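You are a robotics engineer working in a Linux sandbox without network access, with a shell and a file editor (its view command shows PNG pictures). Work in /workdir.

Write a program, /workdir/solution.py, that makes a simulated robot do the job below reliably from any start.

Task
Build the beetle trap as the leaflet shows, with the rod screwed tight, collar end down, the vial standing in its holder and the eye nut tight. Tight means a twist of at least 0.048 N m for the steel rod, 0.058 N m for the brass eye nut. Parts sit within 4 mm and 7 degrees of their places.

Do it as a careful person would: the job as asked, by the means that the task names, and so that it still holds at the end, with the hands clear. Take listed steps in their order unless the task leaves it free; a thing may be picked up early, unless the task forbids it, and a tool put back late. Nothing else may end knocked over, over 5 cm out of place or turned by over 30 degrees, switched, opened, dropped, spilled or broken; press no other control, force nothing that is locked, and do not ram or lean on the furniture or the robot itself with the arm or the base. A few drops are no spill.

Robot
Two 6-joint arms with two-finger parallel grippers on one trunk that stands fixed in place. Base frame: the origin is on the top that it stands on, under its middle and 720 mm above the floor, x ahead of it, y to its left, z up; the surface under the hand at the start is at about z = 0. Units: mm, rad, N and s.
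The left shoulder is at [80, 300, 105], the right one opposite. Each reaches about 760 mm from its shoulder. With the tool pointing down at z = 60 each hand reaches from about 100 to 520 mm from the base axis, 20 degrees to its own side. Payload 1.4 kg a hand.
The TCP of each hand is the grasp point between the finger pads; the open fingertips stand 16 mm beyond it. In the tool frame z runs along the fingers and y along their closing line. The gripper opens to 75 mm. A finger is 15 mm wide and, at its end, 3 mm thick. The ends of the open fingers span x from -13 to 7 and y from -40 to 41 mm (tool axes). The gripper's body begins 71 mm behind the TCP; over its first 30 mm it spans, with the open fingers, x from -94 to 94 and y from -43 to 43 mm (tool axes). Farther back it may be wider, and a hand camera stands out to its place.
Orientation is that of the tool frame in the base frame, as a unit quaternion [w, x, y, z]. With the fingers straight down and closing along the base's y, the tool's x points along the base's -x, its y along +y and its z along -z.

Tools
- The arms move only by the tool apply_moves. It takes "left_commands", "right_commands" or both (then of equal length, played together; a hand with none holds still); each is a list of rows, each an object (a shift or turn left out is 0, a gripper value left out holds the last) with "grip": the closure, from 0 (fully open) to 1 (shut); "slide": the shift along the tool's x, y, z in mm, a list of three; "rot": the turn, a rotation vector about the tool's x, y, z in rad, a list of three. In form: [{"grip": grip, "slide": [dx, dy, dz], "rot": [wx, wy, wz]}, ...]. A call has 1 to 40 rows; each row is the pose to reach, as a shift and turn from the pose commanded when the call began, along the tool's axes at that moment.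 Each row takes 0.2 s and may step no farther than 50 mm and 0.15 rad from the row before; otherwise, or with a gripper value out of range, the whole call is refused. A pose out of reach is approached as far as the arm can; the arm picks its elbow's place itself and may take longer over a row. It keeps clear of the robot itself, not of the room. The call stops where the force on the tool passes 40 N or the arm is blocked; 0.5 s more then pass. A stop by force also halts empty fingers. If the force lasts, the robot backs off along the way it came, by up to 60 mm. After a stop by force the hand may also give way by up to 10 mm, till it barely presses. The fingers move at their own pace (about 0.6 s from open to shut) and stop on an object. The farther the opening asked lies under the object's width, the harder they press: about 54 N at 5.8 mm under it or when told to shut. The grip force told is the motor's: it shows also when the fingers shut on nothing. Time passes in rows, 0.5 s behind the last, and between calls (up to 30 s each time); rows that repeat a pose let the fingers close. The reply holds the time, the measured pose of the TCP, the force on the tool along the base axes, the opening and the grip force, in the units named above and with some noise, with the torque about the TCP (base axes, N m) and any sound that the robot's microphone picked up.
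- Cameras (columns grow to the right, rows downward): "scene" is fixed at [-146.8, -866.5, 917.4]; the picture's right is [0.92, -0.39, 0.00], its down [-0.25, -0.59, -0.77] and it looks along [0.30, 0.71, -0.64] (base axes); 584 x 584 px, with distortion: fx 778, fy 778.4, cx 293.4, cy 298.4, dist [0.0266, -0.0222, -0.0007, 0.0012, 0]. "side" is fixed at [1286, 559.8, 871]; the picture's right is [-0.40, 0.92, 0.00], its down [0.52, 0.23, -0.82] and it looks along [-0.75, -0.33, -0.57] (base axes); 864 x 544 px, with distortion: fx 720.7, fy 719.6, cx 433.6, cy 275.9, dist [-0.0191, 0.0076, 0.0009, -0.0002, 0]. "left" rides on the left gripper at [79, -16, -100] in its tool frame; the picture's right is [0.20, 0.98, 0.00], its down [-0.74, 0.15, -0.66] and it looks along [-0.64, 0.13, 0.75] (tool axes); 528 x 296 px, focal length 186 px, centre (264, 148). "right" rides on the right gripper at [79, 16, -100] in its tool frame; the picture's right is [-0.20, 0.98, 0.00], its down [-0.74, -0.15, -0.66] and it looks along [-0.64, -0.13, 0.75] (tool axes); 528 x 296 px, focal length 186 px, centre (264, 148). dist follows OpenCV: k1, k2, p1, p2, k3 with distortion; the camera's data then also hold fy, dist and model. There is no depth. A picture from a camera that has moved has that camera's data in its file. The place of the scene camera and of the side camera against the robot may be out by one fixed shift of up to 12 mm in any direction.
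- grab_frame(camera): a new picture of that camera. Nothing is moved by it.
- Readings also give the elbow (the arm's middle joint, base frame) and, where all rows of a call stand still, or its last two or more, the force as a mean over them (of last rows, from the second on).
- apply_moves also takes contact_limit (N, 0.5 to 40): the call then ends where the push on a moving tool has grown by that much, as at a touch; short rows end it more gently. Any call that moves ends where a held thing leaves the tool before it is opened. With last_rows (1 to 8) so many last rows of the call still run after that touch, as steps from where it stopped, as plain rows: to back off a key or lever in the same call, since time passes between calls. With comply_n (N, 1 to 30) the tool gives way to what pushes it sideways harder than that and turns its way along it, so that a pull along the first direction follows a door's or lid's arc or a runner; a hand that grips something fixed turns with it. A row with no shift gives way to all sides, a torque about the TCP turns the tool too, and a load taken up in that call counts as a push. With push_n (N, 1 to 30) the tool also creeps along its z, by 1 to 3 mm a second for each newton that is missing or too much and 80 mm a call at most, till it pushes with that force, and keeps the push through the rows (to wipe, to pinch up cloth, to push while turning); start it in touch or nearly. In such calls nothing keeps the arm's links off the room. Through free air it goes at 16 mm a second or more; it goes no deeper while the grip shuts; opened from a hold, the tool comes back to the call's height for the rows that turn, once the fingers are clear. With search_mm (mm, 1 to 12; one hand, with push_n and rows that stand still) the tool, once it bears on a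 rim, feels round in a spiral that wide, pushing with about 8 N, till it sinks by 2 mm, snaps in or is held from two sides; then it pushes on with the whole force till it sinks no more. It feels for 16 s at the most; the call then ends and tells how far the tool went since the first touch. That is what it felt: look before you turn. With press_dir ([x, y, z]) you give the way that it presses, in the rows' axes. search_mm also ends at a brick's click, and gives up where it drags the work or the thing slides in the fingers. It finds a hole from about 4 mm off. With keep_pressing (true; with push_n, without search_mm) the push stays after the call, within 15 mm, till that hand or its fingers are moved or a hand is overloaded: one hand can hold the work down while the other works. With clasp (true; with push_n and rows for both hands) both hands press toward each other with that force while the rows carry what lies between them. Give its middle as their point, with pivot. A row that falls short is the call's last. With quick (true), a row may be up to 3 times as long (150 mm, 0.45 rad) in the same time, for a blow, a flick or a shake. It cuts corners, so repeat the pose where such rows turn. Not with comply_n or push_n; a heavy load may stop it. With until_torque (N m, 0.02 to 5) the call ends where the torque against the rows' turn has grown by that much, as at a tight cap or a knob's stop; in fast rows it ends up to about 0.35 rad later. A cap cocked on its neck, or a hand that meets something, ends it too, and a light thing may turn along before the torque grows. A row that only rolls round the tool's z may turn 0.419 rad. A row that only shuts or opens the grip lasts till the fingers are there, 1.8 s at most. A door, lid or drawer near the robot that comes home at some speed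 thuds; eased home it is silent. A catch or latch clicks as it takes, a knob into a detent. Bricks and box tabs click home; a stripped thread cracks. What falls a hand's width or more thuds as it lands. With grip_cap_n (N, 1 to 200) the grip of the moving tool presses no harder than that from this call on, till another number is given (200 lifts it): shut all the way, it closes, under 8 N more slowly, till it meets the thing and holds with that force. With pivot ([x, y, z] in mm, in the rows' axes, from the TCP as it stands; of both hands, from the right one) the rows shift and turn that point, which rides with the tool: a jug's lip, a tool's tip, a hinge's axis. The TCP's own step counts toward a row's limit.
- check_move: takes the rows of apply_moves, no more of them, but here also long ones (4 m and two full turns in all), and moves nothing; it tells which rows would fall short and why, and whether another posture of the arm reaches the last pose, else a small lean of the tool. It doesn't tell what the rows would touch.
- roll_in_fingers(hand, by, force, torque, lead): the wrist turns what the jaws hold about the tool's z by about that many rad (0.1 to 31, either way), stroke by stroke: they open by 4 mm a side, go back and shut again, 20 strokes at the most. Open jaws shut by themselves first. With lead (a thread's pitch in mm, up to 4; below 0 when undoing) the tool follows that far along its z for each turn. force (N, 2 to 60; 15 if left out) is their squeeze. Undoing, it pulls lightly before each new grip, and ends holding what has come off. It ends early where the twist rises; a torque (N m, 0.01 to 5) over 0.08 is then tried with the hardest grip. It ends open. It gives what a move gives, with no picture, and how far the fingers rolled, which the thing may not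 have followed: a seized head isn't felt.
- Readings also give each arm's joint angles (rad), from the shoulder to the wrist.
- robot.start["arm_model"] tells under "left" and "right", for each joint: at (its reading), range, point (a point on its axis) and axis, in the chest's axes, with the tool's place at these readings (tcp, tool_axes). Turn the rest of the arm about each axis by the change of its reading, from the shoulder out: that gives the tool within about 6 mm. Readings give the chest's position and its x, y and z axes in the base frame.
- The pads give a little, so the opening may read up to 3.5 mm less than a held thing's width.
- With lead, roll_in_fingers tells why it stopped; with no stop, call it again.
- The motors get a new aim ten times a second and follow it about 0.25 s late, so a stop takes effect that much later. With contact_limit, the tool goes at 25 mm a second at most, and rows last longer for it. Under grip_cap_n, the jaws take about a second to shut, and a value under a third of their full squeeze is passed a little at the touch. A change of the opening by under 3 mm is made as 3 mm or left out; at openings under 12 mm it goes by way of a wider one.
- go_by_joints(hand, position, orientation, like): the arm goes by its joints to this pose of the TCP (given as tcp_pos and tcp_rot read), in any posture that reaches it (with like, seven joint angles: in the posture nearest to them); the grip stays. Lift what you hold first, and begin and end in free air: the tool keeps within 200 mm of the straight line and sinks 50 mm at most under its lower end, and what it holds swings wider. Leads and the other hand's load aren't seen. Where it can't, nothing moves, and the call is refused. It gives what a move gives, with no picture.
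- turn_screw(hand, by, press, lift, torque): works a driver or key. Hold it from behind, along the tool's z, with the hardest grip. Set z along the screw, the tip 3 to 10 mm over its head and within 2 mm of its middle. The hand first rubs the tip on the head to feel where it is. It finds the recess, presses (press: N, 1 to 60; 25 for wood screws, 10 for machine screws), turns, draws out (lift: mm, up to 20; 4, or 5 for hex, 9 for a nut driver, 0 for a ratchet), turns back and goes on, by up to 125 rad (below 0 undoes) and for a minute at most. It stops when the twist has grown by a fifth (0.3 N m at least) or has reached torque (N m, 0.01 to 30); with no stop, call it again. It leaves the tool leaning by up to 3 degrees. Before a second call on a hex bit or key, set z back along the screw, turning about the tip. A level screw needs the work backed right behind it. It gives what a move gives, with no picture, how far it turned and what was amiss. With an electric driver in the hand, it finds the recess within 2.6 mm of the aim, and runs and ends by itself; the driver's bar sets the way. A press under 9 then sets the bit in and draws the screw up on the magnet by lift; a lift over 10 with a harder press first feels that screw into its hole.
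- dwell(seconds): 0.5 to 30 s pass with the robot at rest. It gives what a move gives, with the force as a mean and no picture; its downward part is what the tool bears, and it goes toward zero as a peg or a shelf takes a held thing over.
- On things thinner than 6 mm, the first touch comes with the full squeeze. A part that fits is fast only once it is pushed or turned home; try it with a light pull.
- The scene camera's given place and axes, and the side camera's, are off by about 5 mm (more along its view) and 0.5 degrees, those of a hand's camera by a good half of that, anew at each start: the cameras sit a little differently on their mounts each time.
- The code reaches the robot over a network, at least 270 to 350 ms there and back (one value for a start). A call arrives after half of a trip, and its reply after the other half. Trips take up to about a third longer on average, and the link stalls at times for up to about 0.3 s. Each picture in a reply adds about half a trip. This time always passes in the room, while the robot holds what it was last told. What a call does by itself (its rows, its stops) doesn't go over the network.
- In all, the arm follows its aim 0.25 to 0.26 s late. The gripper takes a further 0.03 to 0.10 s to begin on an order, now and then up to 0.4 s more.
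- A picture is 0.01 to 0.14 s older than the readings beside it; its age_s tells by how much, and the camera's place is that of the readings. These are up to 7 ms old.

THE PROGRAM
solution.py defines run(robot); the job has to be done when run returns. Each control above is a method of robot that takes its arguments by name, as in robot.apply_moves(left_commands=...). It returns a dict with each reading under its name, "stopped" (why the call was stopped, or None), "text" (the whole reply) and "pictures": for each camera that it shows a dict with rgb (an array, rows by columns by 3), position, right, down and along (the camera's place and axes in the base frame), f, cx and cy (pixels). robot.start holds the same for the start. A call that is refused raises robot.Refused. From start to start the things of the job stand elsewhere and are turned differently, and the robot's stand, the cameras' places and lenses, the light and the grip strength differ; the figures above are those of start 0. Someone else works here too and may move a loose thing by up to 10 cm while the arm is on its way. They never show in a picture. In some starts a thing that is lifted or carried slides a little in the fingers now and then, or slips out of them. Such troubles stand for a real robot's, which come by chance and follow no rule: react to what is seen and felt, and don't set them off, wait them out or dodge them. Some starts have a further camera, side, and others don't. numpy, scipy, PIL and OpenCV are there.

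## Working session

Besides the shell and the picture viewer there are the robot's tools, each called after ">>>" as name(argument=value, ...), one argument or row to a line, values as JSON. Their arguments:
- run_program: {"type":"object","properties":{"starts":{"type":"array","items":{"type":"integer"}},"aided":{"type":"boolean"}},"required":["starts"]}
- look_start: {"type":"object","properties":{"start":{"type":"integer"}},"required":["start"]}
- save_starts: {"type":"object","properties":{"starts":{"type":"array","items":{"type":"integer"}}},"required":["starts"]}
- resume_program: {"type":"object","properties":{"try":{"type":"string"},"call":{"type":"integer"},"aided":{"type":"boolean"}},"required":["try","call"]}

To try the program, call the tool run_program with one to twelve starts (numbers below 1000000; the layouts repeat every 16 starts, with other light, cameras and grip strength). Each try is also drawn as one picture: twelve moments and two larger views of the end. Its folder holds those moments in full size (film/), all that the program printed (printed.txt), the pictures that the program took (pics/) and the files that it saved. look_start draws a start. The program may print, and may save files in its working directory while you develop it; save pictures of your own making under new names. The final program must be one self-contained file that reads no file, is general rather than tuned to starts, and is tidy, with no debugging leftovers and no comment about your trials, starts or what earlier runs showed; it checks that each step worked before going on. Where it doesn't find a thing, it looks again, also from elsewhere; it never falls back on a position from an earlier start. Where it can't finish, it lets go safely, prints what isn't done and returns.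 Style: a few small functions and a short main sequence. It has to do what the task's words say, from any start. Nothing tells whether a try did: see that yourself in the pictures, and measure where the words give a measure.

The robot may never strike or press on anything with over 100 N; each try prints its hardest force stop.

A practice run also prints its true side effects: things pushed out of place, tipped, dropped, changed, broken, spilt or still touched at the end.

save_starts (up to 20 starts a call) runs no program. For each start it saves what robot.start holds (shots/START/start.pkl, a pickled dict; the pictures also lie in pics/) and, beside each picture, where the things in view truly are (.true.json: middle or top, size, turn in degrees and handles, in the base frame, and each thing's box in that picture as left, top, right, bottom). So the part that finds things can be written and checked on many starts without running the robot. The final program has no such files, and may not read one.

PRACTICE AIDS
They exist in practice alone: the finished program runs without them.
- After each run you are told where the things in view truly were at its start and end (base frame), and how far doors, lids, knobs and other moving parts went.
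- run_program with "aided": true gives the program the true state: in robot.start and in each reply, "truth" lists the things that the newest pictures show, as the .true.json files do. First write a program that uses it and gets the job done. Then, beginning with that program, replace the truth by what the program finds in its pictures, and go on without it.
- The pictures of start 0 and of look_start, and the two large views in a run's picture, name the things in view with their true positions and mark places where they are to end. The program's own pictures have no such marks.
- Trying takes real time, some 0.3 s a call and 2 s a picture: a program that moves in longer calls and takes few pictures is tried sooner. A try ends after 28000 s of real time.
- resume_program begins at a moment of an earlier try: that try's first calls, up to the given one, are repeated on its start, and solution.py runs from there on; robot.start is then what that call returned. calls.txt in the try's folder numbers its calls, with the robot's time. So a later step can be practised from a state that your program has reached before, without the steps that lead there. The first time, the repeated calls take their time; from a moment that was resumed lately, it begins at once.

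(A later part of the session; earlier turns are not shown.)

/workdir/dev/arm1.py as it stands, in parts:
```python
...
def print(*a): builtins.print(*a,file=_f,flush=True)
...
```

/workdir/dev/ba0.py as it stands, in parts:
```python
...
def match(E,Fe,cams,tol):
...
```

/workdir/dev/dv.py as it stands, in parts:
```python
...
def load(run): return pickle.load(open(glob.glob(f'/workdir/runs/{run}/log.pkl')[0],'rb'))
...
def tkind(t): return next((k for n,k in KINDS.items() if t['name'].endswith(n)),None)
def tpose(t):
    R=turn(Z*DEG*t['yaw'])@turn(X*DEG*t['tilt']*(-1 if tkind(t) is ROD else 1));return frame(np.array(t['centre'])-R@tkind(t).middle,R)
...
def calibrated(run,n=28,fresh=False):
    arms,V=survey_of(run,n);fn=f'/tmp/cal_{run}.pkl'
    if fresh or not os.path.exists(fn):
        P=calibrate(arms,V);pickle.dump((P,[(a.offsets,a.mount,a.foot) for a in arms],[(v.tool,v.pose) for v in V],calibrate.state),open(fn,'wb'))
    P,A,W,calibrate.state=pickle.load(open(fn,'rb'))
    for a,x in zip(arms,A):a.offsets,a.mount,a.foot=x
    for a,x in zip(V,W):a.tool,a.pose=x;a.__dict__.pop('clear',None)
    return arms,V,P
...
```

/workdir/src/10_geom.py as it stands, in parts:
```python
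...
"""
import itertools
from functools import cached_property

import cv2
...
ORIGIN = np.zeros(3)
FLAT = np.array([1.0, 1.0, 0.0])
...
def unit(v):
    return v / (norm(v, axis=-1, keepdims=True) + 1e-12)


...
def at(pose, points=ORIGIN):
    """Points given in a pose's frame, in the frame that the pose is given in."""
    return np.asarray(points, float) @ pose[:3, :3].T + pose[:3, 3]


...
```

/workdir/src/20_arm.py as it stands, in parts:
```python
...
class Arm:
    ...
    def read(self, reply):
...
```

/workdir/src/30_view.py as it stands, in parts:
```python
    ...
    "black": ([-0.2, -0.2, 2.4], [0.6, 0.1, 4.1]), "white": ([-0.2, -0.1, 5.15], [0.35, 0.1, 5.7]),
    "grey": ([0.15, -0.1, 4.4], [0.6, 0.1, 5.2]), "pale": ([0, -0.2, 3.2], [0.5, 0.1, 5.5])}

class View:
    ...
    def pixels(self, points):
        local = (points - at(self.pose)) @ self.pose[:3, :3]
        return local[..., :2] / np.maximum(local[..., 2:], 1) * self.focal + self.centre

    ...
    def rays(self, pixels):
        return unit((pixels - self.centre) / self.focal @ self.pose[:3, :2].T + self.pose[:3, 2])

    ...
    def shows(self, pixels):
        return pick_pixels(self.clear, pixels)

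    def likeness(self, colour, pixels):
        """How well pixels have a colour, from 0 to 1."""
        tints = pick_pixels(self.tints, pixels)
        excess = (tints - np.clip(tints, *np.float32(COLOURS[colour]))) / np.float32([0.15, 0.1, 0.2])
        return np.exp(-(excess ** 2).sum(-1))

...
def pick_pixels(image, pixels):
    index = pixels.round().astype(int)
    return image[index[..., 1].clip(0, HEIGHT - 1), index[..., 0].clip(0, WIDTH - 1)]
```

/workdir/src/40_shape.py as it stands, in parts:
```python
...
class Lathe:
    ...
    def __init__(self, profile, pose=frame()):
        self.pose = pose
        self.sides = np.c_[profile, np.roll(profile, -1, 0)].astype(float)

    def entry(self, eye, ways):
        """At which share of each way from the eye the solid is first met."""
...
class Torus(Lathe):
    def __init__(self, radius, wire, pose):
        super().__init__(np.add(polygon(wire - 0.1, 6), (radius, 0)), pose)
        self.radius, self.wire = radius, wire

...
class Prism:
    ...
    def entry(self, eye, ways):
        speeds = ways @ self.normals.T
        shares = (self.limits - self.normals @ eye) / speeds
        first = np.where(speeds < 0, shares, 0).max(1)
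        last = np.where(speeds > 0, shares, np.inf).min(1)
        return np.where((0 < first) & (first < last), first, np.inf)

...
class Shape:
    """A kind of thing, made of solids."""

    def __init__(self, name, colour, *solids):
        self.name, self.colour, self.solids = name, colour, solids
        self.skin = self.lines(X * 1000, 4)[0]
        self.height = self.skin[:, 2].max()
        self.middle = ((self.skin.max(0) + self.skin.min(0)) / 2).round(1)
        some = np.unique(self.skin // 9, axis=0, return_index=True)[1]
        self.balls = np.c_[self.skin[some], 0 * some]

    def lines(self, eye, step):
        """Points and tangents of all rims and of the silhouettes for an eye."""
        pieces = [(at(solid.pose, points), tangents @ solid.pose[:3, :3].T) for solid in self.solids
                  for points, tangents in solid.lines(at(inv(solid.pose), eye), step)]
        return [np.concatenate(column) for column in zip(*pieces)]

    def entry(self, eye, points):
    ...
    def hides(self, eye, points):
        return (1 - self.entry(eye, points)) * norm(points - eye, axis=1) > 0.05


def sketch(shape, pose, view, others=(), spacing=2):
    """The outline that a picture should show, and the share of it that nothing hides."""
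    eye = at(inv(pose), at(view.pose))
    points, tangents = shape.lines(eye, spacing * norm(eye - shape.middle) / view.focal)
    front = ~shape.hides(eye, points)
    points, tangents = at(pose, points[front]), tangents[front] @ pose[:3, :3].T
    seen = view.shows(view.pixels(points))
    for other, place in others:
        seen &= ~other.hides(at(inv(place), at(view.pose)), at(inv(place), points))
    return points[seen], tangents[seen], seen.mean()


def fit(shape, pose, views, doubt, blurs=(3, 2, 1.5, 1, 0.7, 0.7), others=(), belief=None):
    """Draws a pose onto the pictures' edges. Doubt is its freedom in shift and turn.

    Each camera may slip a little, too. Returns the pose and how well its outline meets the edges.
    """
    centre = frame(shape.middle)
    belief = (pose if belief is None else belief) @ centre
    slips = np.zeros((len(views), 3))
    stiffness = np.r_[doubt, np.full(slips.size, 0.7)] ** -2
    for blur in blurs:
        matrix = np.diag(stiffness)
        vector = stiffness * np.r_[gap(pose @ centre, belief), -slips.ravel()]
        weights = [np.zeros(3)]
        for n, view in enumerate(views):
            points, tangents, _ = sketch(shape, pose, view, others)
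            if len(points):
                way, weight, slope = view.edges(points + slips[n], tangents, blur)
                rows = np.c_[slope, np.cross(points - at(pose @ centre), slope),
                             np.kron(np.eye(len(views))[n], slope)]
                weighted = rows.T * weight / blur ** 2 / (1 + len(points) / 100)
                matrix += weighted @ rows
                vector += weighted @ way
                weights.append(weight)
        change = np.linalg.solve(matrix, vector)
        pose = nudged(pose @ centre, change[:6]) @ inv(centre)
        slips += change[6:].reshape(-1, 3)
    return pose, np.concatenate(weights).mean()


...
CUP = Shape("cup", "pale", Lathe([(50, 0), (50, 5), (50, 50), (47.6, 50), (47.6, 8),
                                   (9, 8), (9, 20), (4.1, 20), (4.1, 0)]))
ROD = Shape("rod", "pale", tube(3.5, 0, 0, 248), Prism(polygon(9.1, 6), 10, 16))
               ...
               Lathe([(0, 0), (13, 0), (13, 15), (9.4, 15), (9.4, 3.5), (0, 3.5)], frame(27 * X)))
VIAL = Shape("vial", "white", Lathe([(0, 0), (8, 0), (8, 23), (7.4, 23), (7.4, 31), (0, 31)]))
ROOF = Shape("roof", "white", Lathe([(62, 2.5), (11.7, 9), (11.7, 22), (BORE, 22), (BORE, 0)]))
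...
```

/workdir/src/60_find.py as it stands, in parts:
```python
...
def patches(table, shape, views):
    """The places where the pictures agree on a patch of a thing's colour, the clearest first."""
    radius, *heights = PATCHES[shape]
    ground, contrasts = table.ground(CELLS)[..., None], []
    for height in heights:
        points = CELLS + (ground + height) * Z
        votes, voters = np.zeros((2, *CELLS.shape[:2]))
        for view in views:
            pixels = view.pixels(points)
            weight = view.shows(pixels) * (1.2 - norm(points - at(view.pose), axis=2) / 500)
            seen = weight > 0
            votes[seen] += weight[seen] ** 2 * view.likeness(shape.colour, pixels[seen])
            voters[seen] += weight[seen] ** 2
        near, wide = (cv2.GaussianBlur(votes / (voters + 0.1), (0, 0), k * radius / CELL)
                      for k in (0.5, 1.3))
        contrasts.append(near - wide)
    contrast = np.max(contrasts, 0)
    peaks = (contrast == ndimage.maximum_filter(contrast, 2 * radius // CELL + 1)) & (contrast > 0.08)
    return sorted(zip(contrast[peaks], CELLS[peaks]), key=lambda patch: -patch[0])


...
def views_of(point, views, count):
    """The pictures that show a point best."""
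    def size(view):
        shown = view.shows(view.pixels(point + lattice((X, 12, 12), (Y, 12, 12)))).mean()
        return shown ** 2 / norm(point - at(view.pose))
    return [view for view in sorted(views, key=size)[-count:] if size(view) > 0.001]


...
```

View /workdir/pics/a.png

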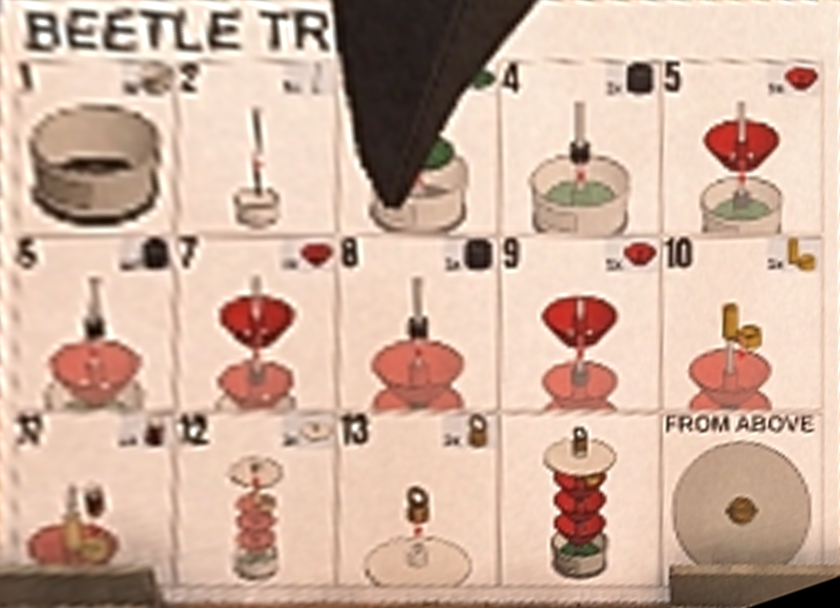

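```bash
cd /workdir && grep -v "^\[.*settled\|vantage" runs/016_start1/out.txt | tail -34 | cut -c1-230; ./py - <<'E'
from dv import *
for s in range(12):
    arms,V,P=calibrated(f'007_start{s}')
    t=[t for v in V for t in v.truth if tkind(t) is VIAL][-1];p=tpose(t);c=at(p,Z*10)
    W=views_of(c,V,4)
    print(s,np.median([pick_pixels(v.tints,v.pixels(c)) for v in W],0),'ground',np.median([pick_pixels(v.tints,v.pixels(c*FLAT+unit(np.cross(c-at(v.pose),Z))*22)) for v in W],0))
E
```

```text
[102] press read [  -2.36    2.06   13.32    0.68   -0.22 -117.61] seen [  -1.12    1.97   13.27    0.43   -0.28 -124.3 ] 0.24 [-0.04 -1.35  1.04] [([359.0, 30.0, 137.0], -148.0, 0)] [([359.0, 30.0, 25.0], 39.0, 0)] [ 2.2 -2.   1.
[103] start [([359.0, 30.0, 137.0], -148.0, 0)] [([359.0, 30.0, 25.0], 39.0, 0)] [359.12  29.75  -0.03]
[103] [{'name': 'steel rod', 'centre': [359.0, 30.0, 137.0], 'size': [18.0, 18.0, 248.0], 'yaw': -148.0, 'tilt': 0, 'foot_top_z': [13.0, 261.0]}]
[105] back [([358.0, 33.0, 137.0], -104.0, 0)] [([358.0, 33.0, 25.0], 81.0, 0)] [359.69  30.09  -0.37]
[107] fwd [([360.0, 31.0, 137.0], 163.0, 1)] [([361.0, 32.0, 26.0], 74.0, 1)] [361.13  31.55   0.05]
[109] released [([361.0, 32.0, 136.0], 163.0, 0)] [([361.0, 32.0, 25.0], 74.0, 0)] [360.88  32.43  -0.37]
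[116] stroke [0.09, 0.1, 0.06] [([361.0, 31.0, 136.0], 70.0, 0)] [([361.0, 31.0, 25.0], 71.0, 0)] [361.4   31.53  -0.54]
[123] stroke [0.11, 0.18, 0.19] [([361.0, 31.0, 136.0], -22.0, 0)] [([361.0, 31.0, 25.0], 70.0, 0)] [361.27  31.43  -0.47]
[130] stroke [0.14, 0.12, 0.18] [([363.0, 30.0, 135.0], -115.0, 0)] [([363.0, 30.0, 25.0], 67.0, 0)] [363.3   34.53  -2.85]
[137] stroke [0.19, 0.09, 0.14] [([356.0, 32.0, 135.0], 149.0, 0)] [([356.0, 32.0, 25.0], 55.0, 0)] [361.64  33.81  -2.88]
[144] stroke [0.09, 0.21, -0.02] [([356.0, 37.0, 135.0], 53.0, 0)] [([356.0, 37.0, 25.0], 44.0, 0)] [360.06  36.01  -2.21]
[151] stroke [0.15, 0.17, 0.11] [([356.0, 38.0, 134.0], -42.0, 0)] [([356.0, 38.0, 25.0], 42.0, 0)] [359.55  36.45  -1.43]
[158] stroke [0.17, 0.14, 0.1] [([357.0, 40.0, 134.0], -137.0, 0)] [([357.0, 40.0, 25.0], 38.0, 0)] [359.57  35.69  -0.06]
[165] stroke [0.11, 0.01, 0.11] [([360.0, 37.0, 134.0], 129.0, 0)] [([360.0, 37.0, 25.0], 32.0, 0)] [360.99  37.08  -0.4 ]
[172] stroke [0.17, 0.13, 0.08] [([361.0, 37.0, 134.0], 41.0, 0)] [([361.0, 37.0, 25.0], 30.0, 0)] [361.46  36.92  -0.43]
[179] stroke [0.17, 0.18, 0.06] [([360.0, 37.0, 133.0], -51.0, 0)] [([360.0, 37.0, 25.0], 30.0, 0)] [361.76  37.5   -0.9 ]
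[186] stroke [0.13, 0.11, 0.17] [([360.0, 38.0, 133.0], -141.0, 0)] [([360.0, 38.0, 25.0], 28.0, 0)] [360.65  37.3   -0.51]
[193] stroke [0.14, 0.24, 0.14] [([355.0, 36.0, 133.0], 174.0, 0)] [([355.0, 36.0, 25.0], 1.0, 0)] [360.71  39.63  -3.58]
[194] again [([355.0, 36.0, 133.0], 174.0, 0)] [([355.0, 36.0, 25.0], 1.0, 0)] rel 173.0 [355.58  35.46  -0.24] 0.65
[206] g0 f0 T,F,z [0.022, -0.356, -0.7, -0.644, 119.719] sd 0.05 lagwrench [6.194, -0.52, 0.879, 0.402, 0.858, -0.844] sd 0.61
    [([355.0, 36.0, 133.0], 174.0, 0)] [([355.0, 36.0, 25.0], 1.0, 0)] rel 173.0 [355.39  35.29  -0.26] 0.64
[218] g0 f0 T,F,z [0.046, -0.978, -0.133, -0.378, 119.517] sd 0.06 lagwrench [5.534, 0.071, 1.457, 0.55, 0.809, -0.948] sd 0.79
    [([355.0, 36.0, 133.0], 174.0, 0)] [([355.0, 36.0, 25.0], 1.0, 0)] rel 173.0 [355.39  35.33  -0.23] 0.63
[231] g200 f0 T,F,z [0.13, -0.689, -1.5, -0.078, 120.088] sd 0.05 lagwrench [4.755, -0.14, 1.215, 0.447, 0.735, -0.698] sd 0.57
    [([351.0, 32.0, 133.0], 93.0, 0)] [([351.0, 32.0, 25.0], -80.0, 0)] rel 173.0 [351.03  31.76  -0.23] 0.63
[247] g200 f4 T,F,z [0.107, 0.322, -1.511, 2.889, 118.997] sd 0.06 lagwrench [4.441, 0.288, -2.512, 0.459, 0.684, -0.819] sd 0.58
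    [([349.0, 30.0, 133.0], 82.0, 0)] [([349.0, 30.0, 25.0], -91.0, 0)] rel 173.0 [349.33  29.27  -0.32] 0.62
[263] g200 f8 T,F,z [0.128, 0.022, -1.656, 7.122, 118.268] sd 0.07 lagwrench [3.826, 0.692, -6.32, 0.368, 0.668, -0.769] sd 0.46
    [([350.0, 30.0, 133.0], 79.0, 0)] [([350.0, 30.0, 25.0], -94.0, 0)] rel 173.0 [350.13  29.12  -0.3 ] 0.62
[279] g200 f8 T,F,z [0.111, -0.111, -1.144, 6.778, 117.612] sd 0.05 lagwrench [3.307, 0.537, -6.243, 0.314, 0.641, -0.565] sd 0.33
    [([349.0, 29.0, 133.0], 74.0, 0)] [([349.0, 29.0, 25.0], -98.0, 0)] rel 172.0 [348.98  28.18  -0.22] 0.63
[292] g12 f0 T,F,z [0.09, -0.244, -1.067, -0.278, 119.578] sd 0.05 lagwrench [3.431, 0.655, 1.511, 0.383, 0.603, -0.692] sd 0.35
    [([347.0, 27.0, 133.0], 9.0, 0)] [([347.0, 27.0, 25.0], -164.0, 0)] rel 173.0 [347.66  26.5   -0.17] 0.62
[292] real 165 cpu 11
0 [ 1.17 -0.1   3.81] ground [0.42 0.06 4.87]
1 [ 1.42 -0.04  3.54] ground [0.9  0.01 4.55]
2 [ 0.61 -0.01  4.62] ground [0.41 0.07 4.91]
3 [ 1.14 -0.1   3.94] ground [0.43 0.06 5.  ]
4 [ 0.6  -0.11  4.15] ground [0.29 0.04 5.09]
5 [0.6  0.   4.82] ground [0.86 0.13 4.77]
6 [ 0.99 -0.19  4.12] ground [0.93 0.08 4.41]
7 [0.12 0.03 5.46] ground [0.36 0.08 4.97]
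8 [1.5  0.09 3.67] ground [0.87 0.08 4.73]
9 [ 1.04 -0.11  3.92] ground [0.31 0.04 5.25]
10 [ 0.53 -0.07  4.69] ground [0.38 0.07 4.9 ]
11 [ 0.24 -0.01  5.25] ground [0.89 0.12 4.78]
```

```bash
cd /workdir && cp -r src /tmp/src_before && ./py - <<'E'
import re
def sub(fn,a,b):
    s=open(fn).read();assert s.count(a)==1,(fn,a,s.count(a));open(fn,'w').write(s.replace(a,b))
sub('src/30_view.py','''    "grey": ([0.15, -0.1, 4.4], [0.6, 0.1, 5.2]), "pale": ([0, -0.2, 3.2], [0.5, 0.1, 5.5])}''','''    "grey": ([0.15, -0.1, 4.4], [0.6, 0.1, 5.2]), "pale": ([0, -0.2, 3.2], [0.5, 0.1, 5.5]),
    "brown": ([1.0, -0.3, 3.0], [1.9, 0.1, 4.0])}''')
sub('src/10_geom.py','import itertools\n','import itertools\nfrom copy import copy\n')
sub('src/40_shape.py','''    def __init__(self, name, colour, *solids):
        self.name, self.colour, self.solids = name, colour, solids
''','''    def __init__(self, name, colours, *solids):
        self.name, self.colours, self.solids = name, colours.split(), solids
        self.middle, self.extent = ORIGIN, np.inf
''')
sub('src/40_shape.py','''        return [np.concatenate(column) for column in zip(*pieces)]
''','''        points, tangents = (np.concatenate(column) for column in zip(*pieces))
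        near = norm(points - self.middle, axis=1) < self.extent
        return points[near], tangents[near]

    def around(self, point, extent):
        """The same thing, of whose outline only the stretch near a point counts."""
        detail = copy(self)
        detail.middle, detail.extent = point, extent
        return detail

    def joined(self, other, pose):
        solids = [copy(solid) for solid in other.solids]
        for solid in solids:
            solid.pose = pose @ solid.pose
        return Shape("trap", "", *self.solids, *solids)
''')
sub('src/40_shape.py','''    return points[seen], tangents[seen], seen.mean()
''','''    return points[seen], tangents[seen]


def coloured(shape, pose, views, others=()):
    """The share of a thing's visible face that has its colour."""
    marks = [np.zeros(5)]
    for view in views:
        eye, pixels = at(view.pose), view.pixels(at(pose, shape.skin))
        pixels = np.dstack(np.meshgrid(*np.linspace(pixels.min(0), pixels.max(0), 22).T))
        pixels = pixels[view.shows(pixels)]
        depths = np.array([thing.entry(at(inv(place), eye), at(inv(place), eye + view.rays(pixels)))
                           for thing, place in [(shape, pose), *others]])
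        pixels = pixels[np.isfinite(depths[0]) & (depths.argmin(0) == 0)]
        marks.append(np.max([view.likeness(colour, pixels) for colour in shape.colours], 0))
    return np.concatenate(marks).mean()
''')
sub('src/40_shape.py','''"""The outline that a picture should show, and the share of it that nothing hides."""''','''"""The outline that a picture should show of a thing among others."""''')
s=open('src/40_shape.py').read().replace('points, tangents, _ = sketch','points, tangents = sketch').replace('Shape("vial", "white", ','Shape("vial", "white brown",\n             ')
s=re.sub(r'ROD_TOP = Shape.*?\)\]\)\)\n','',s,flags=re.S)
open('src/40_shape.py','w').write(s)
sub('src/60_find.py','''    for height in heights:
''','''    for colour, height in itertools.product(shape.colours, heights):
''')
sub('src/60_find.py','view.likeness(shape.colour, ','view.likeness(colour, ')
E
cat > dev/sub.py <<'E'
def sub(fn,a,b):
    import glob
    fn=glob.glob(f'/workdir/src/{fn}*')[0] if fn[:2].isdigit() else fn
    s=open(fn).read();assert s.count(a)==1,(fn,a,s.count(a));open(fn,'w').write(s.replace(a,b))
def redef(fn,new):
    """replaces the top-level function or class of that name"""
    import glob,re
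    fn=glob.glob(f'/workdir/src/{fn}*')[0];s=open(fn).read();new=new.strip('\n')+'\n';head=re.match(r'(def|class) \w+',new)[0]
    m=re.search(r'^'+head+r'\b.*?(?=\n\n^\S|\Z)',s,re.S|re.M);assert m,head
    open(fn,'w').write(s[:m.start()]+new+s[m.end():])
E
sed -n 1,5p src/70_hand.py; tail -25 src/40_shape.py; ./py - <<'E'
from dv import *
import json
for s in range(16):
    st=pickle.load(open(f'shots/{s}/start.pkl','rb'))
    T={}
    for f in glob.glob(f'shots/{s}/pics/*.true.json'):
        j=json.load(open(f));j=j if isinstance(j,list) else next(v for v in j.values() if isinstance(v,list))
        for t in j:T[t['name'],tuple(t['centre'])]=t
    c=[t for t in T.values() if tkind(t) is CUP][0]['centre']
    print(s,len(T),c,[round(norm(np.array(c[:2])-[60,y])) for y in(300,-300)],[(t['name'].split()[-1],t['tilt']) for t in T.values() if t['tilt']>20 and tkind(t) not in (ROD,)])
E
```

```text
# ---------------------------------------------------------------- handling

PINCH = np.array([-1.0, 0, 8])
GRIPS = {STRAINER: (14.5, 17), SPACER: (13.5, 20), FUNNEL: (26, 16), HOLDER: (31, 16),
         VIAL: (28, 16), ROOF: (20.5, 23.4)}
def polygon(radius, count):
    return [radius * heading(2 * np.pi * k / count)[:2] for k in range(count)]


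BORE = 4.0
SOCKET = frame([27, 0, 3.5])
CUP = Shape("cup", "pale", Lathe([(50, 0), (50, 5), (50, 50), (47.6, 50), (47.6, 8),
                                   (9, 8), (9, 20), (4.1, 20), (4.1, 0)]))
ROD = Shape("rod", "pale", tube(3.5, 0, 0, 248), Prism(polygon(9.1, 6), 10, 16))
ROD_ENDS = Shape("rod's ends", "pale", tube(3.5, 0, 0, 22), tube(3.5, 0, 228, 248), ROD.solids[1])
FINGER = Shape("finger", "black", Prism([(7, -72), (5, 16.5), (-6, 15), (-88, -50), (-88, -72)],
                                        -2, 2, frame(ORIGIN, turn(X * np.pi / 2))))
STRAINER = Shape("strainer", "green",
                 Lathe([(33.5, 0), (33.5, 2.8), (8.7, 3.7), (8.7, 15), (BORE, 15), (BORE, 0)]))
SPACER = Shape("spacer", "black", tube(10, BORE, 0, 16))
FUNNEL = Shape("funnel", "red", Lathe([(23, 0), (45, 32), (43, 32), (21, 0)]), tube(8, BORE, 0, 32))
HOLDER = Shape("holder", "yellow", tube(8, BORE, 0, 38),
               Lathe([(0, 0), (13, 0), (13, 15), (9.4, 15), (9.4, 3.5), (0, 3.5)], frame(27 * X)))
VIAL = Shape("vial", "white brown",
             Lathe([(0, 0), (8, 0), (8, 23), (7.4, 23), (7.4, 31), (0, 31)]))
ROOF = Shape("roof", "white", Lathe([(62, 2.5), (11.7, 9), (11.7, 22), (BORE, 22), (BORE, 0)]))
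NUT = Shape("eye nut", "brass", Torus(11.3, 2.2, frame(29.5 * Z, turn(X * np.pi / 2))),
            Lathe([(0, 10), (3.6, 10), (3.6, 0), (12, 0), (12, 14.5), (7.6, 18.7), (0, 18.7)]))
BOARD = Shape("board", "grey", block(-155, 155, 120, 0, 8), block(149, 155, 120, 8, 30))
LEAFLET = Shape("leaflet", "white", block(0, 3, 210, 0, 304, frame(ORIGIN, turn(Y * 30 * DEG))))
0 16 [319.0, 96.0, 25.0] [330, 473] [('nut', 107)]
1 16 [360.0, 29.0, 25.0] [404, 445] [('nut', 107)]
2 16 [296.0, 97.0, 25.0] [311, 462] [('nut', 107)]
3 16 [367.0, -166.0, 25.0] [558, 335] [('nut', 107)]
4 16 [294.0, 119.0, 25.0] [296, 480] [('nut', 107)]
5 16 [390.0, 62.0, 25.0] [407, 490] [('spacer', 90), ('nut', 90)]
6 16 [329.0, 25.0, 25.0] [385, 422] [('vial', 90), ('nut', 107)]
7 16 [323.0, 13.0, 25.0] [389, 409] [('nut', 107)]
8 16 [373.0, -102.0, 25.0] [509, 370] [('nut', 107)]Traceback (most recent call last):
  File "<stdin>", line 10, in <module>
KeyError: 'tilt'
```

```bash
cd /workdir && cat >> dev/dv.py <<'E'
def layout(s):
    import json
    T={}
    for f in sorted(glob.glob(f'/workdir/shots/{s}/pics/*.true.json')):
        j=json.load(open(f));j=j if isinstance(j,list) else next(v for v in j.values() if isinstance(v,list))
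        for t in j:T[t['name'],tuple(t['centre'])]=t
    return list(T.values())
E
./py - <<'E'
from dv import *
for s in range(9,16):
    T=layout(s)
    c=[t for t in T if tkind(t) is CUP][0]['centre']
    print(s,len(T),c,[round(norm(np.array(c[:2])-[60,y])) for y in(300,-300)],[(t['name'].split()[-1],t['tilt']) for t in T if t.get('tilt',0)>20 and tkind(t) not in (ROD,)],[t for t in T if 'tilt' not in t])
E
```

```text
9 16 [329.0, -158.0, 25.0] [531, 304] [('nut', 107)] [{'name': 'corn mill crank', 'centre': [160.0, -879.0, 185.0], 'handles': [[160.0, -846.0, 130.0]], 'moves': 'turns', 'axis': [0.0, -1.0, 0.0], 'pivot': [160.0, -914.0, 280.0], 'now': -0.0, 'shut_open': [0.0, 360.0], 'box': [-8, 391, 72, 445]}]
10 16 [382.0, 87.0, 25.0] [386, 503] [('nut', 107)] []
11 16 [333.0, 159.0, 25.0] [307, 534] [('nut', 107)] []
12 16 [363.0, 127.0, 25.0] [349, 524] [('nut', 107)] []
13 16 [356.0, 26.0, 25.0] [403, 440] [('nut', 107)] []
14 16 [319.0, 1.0, 25.0] [396, 397] [('nut', 107)] []
15 16 [300.0, 54.0, 25.0] [344, 428] [('nut', 107)] []
```

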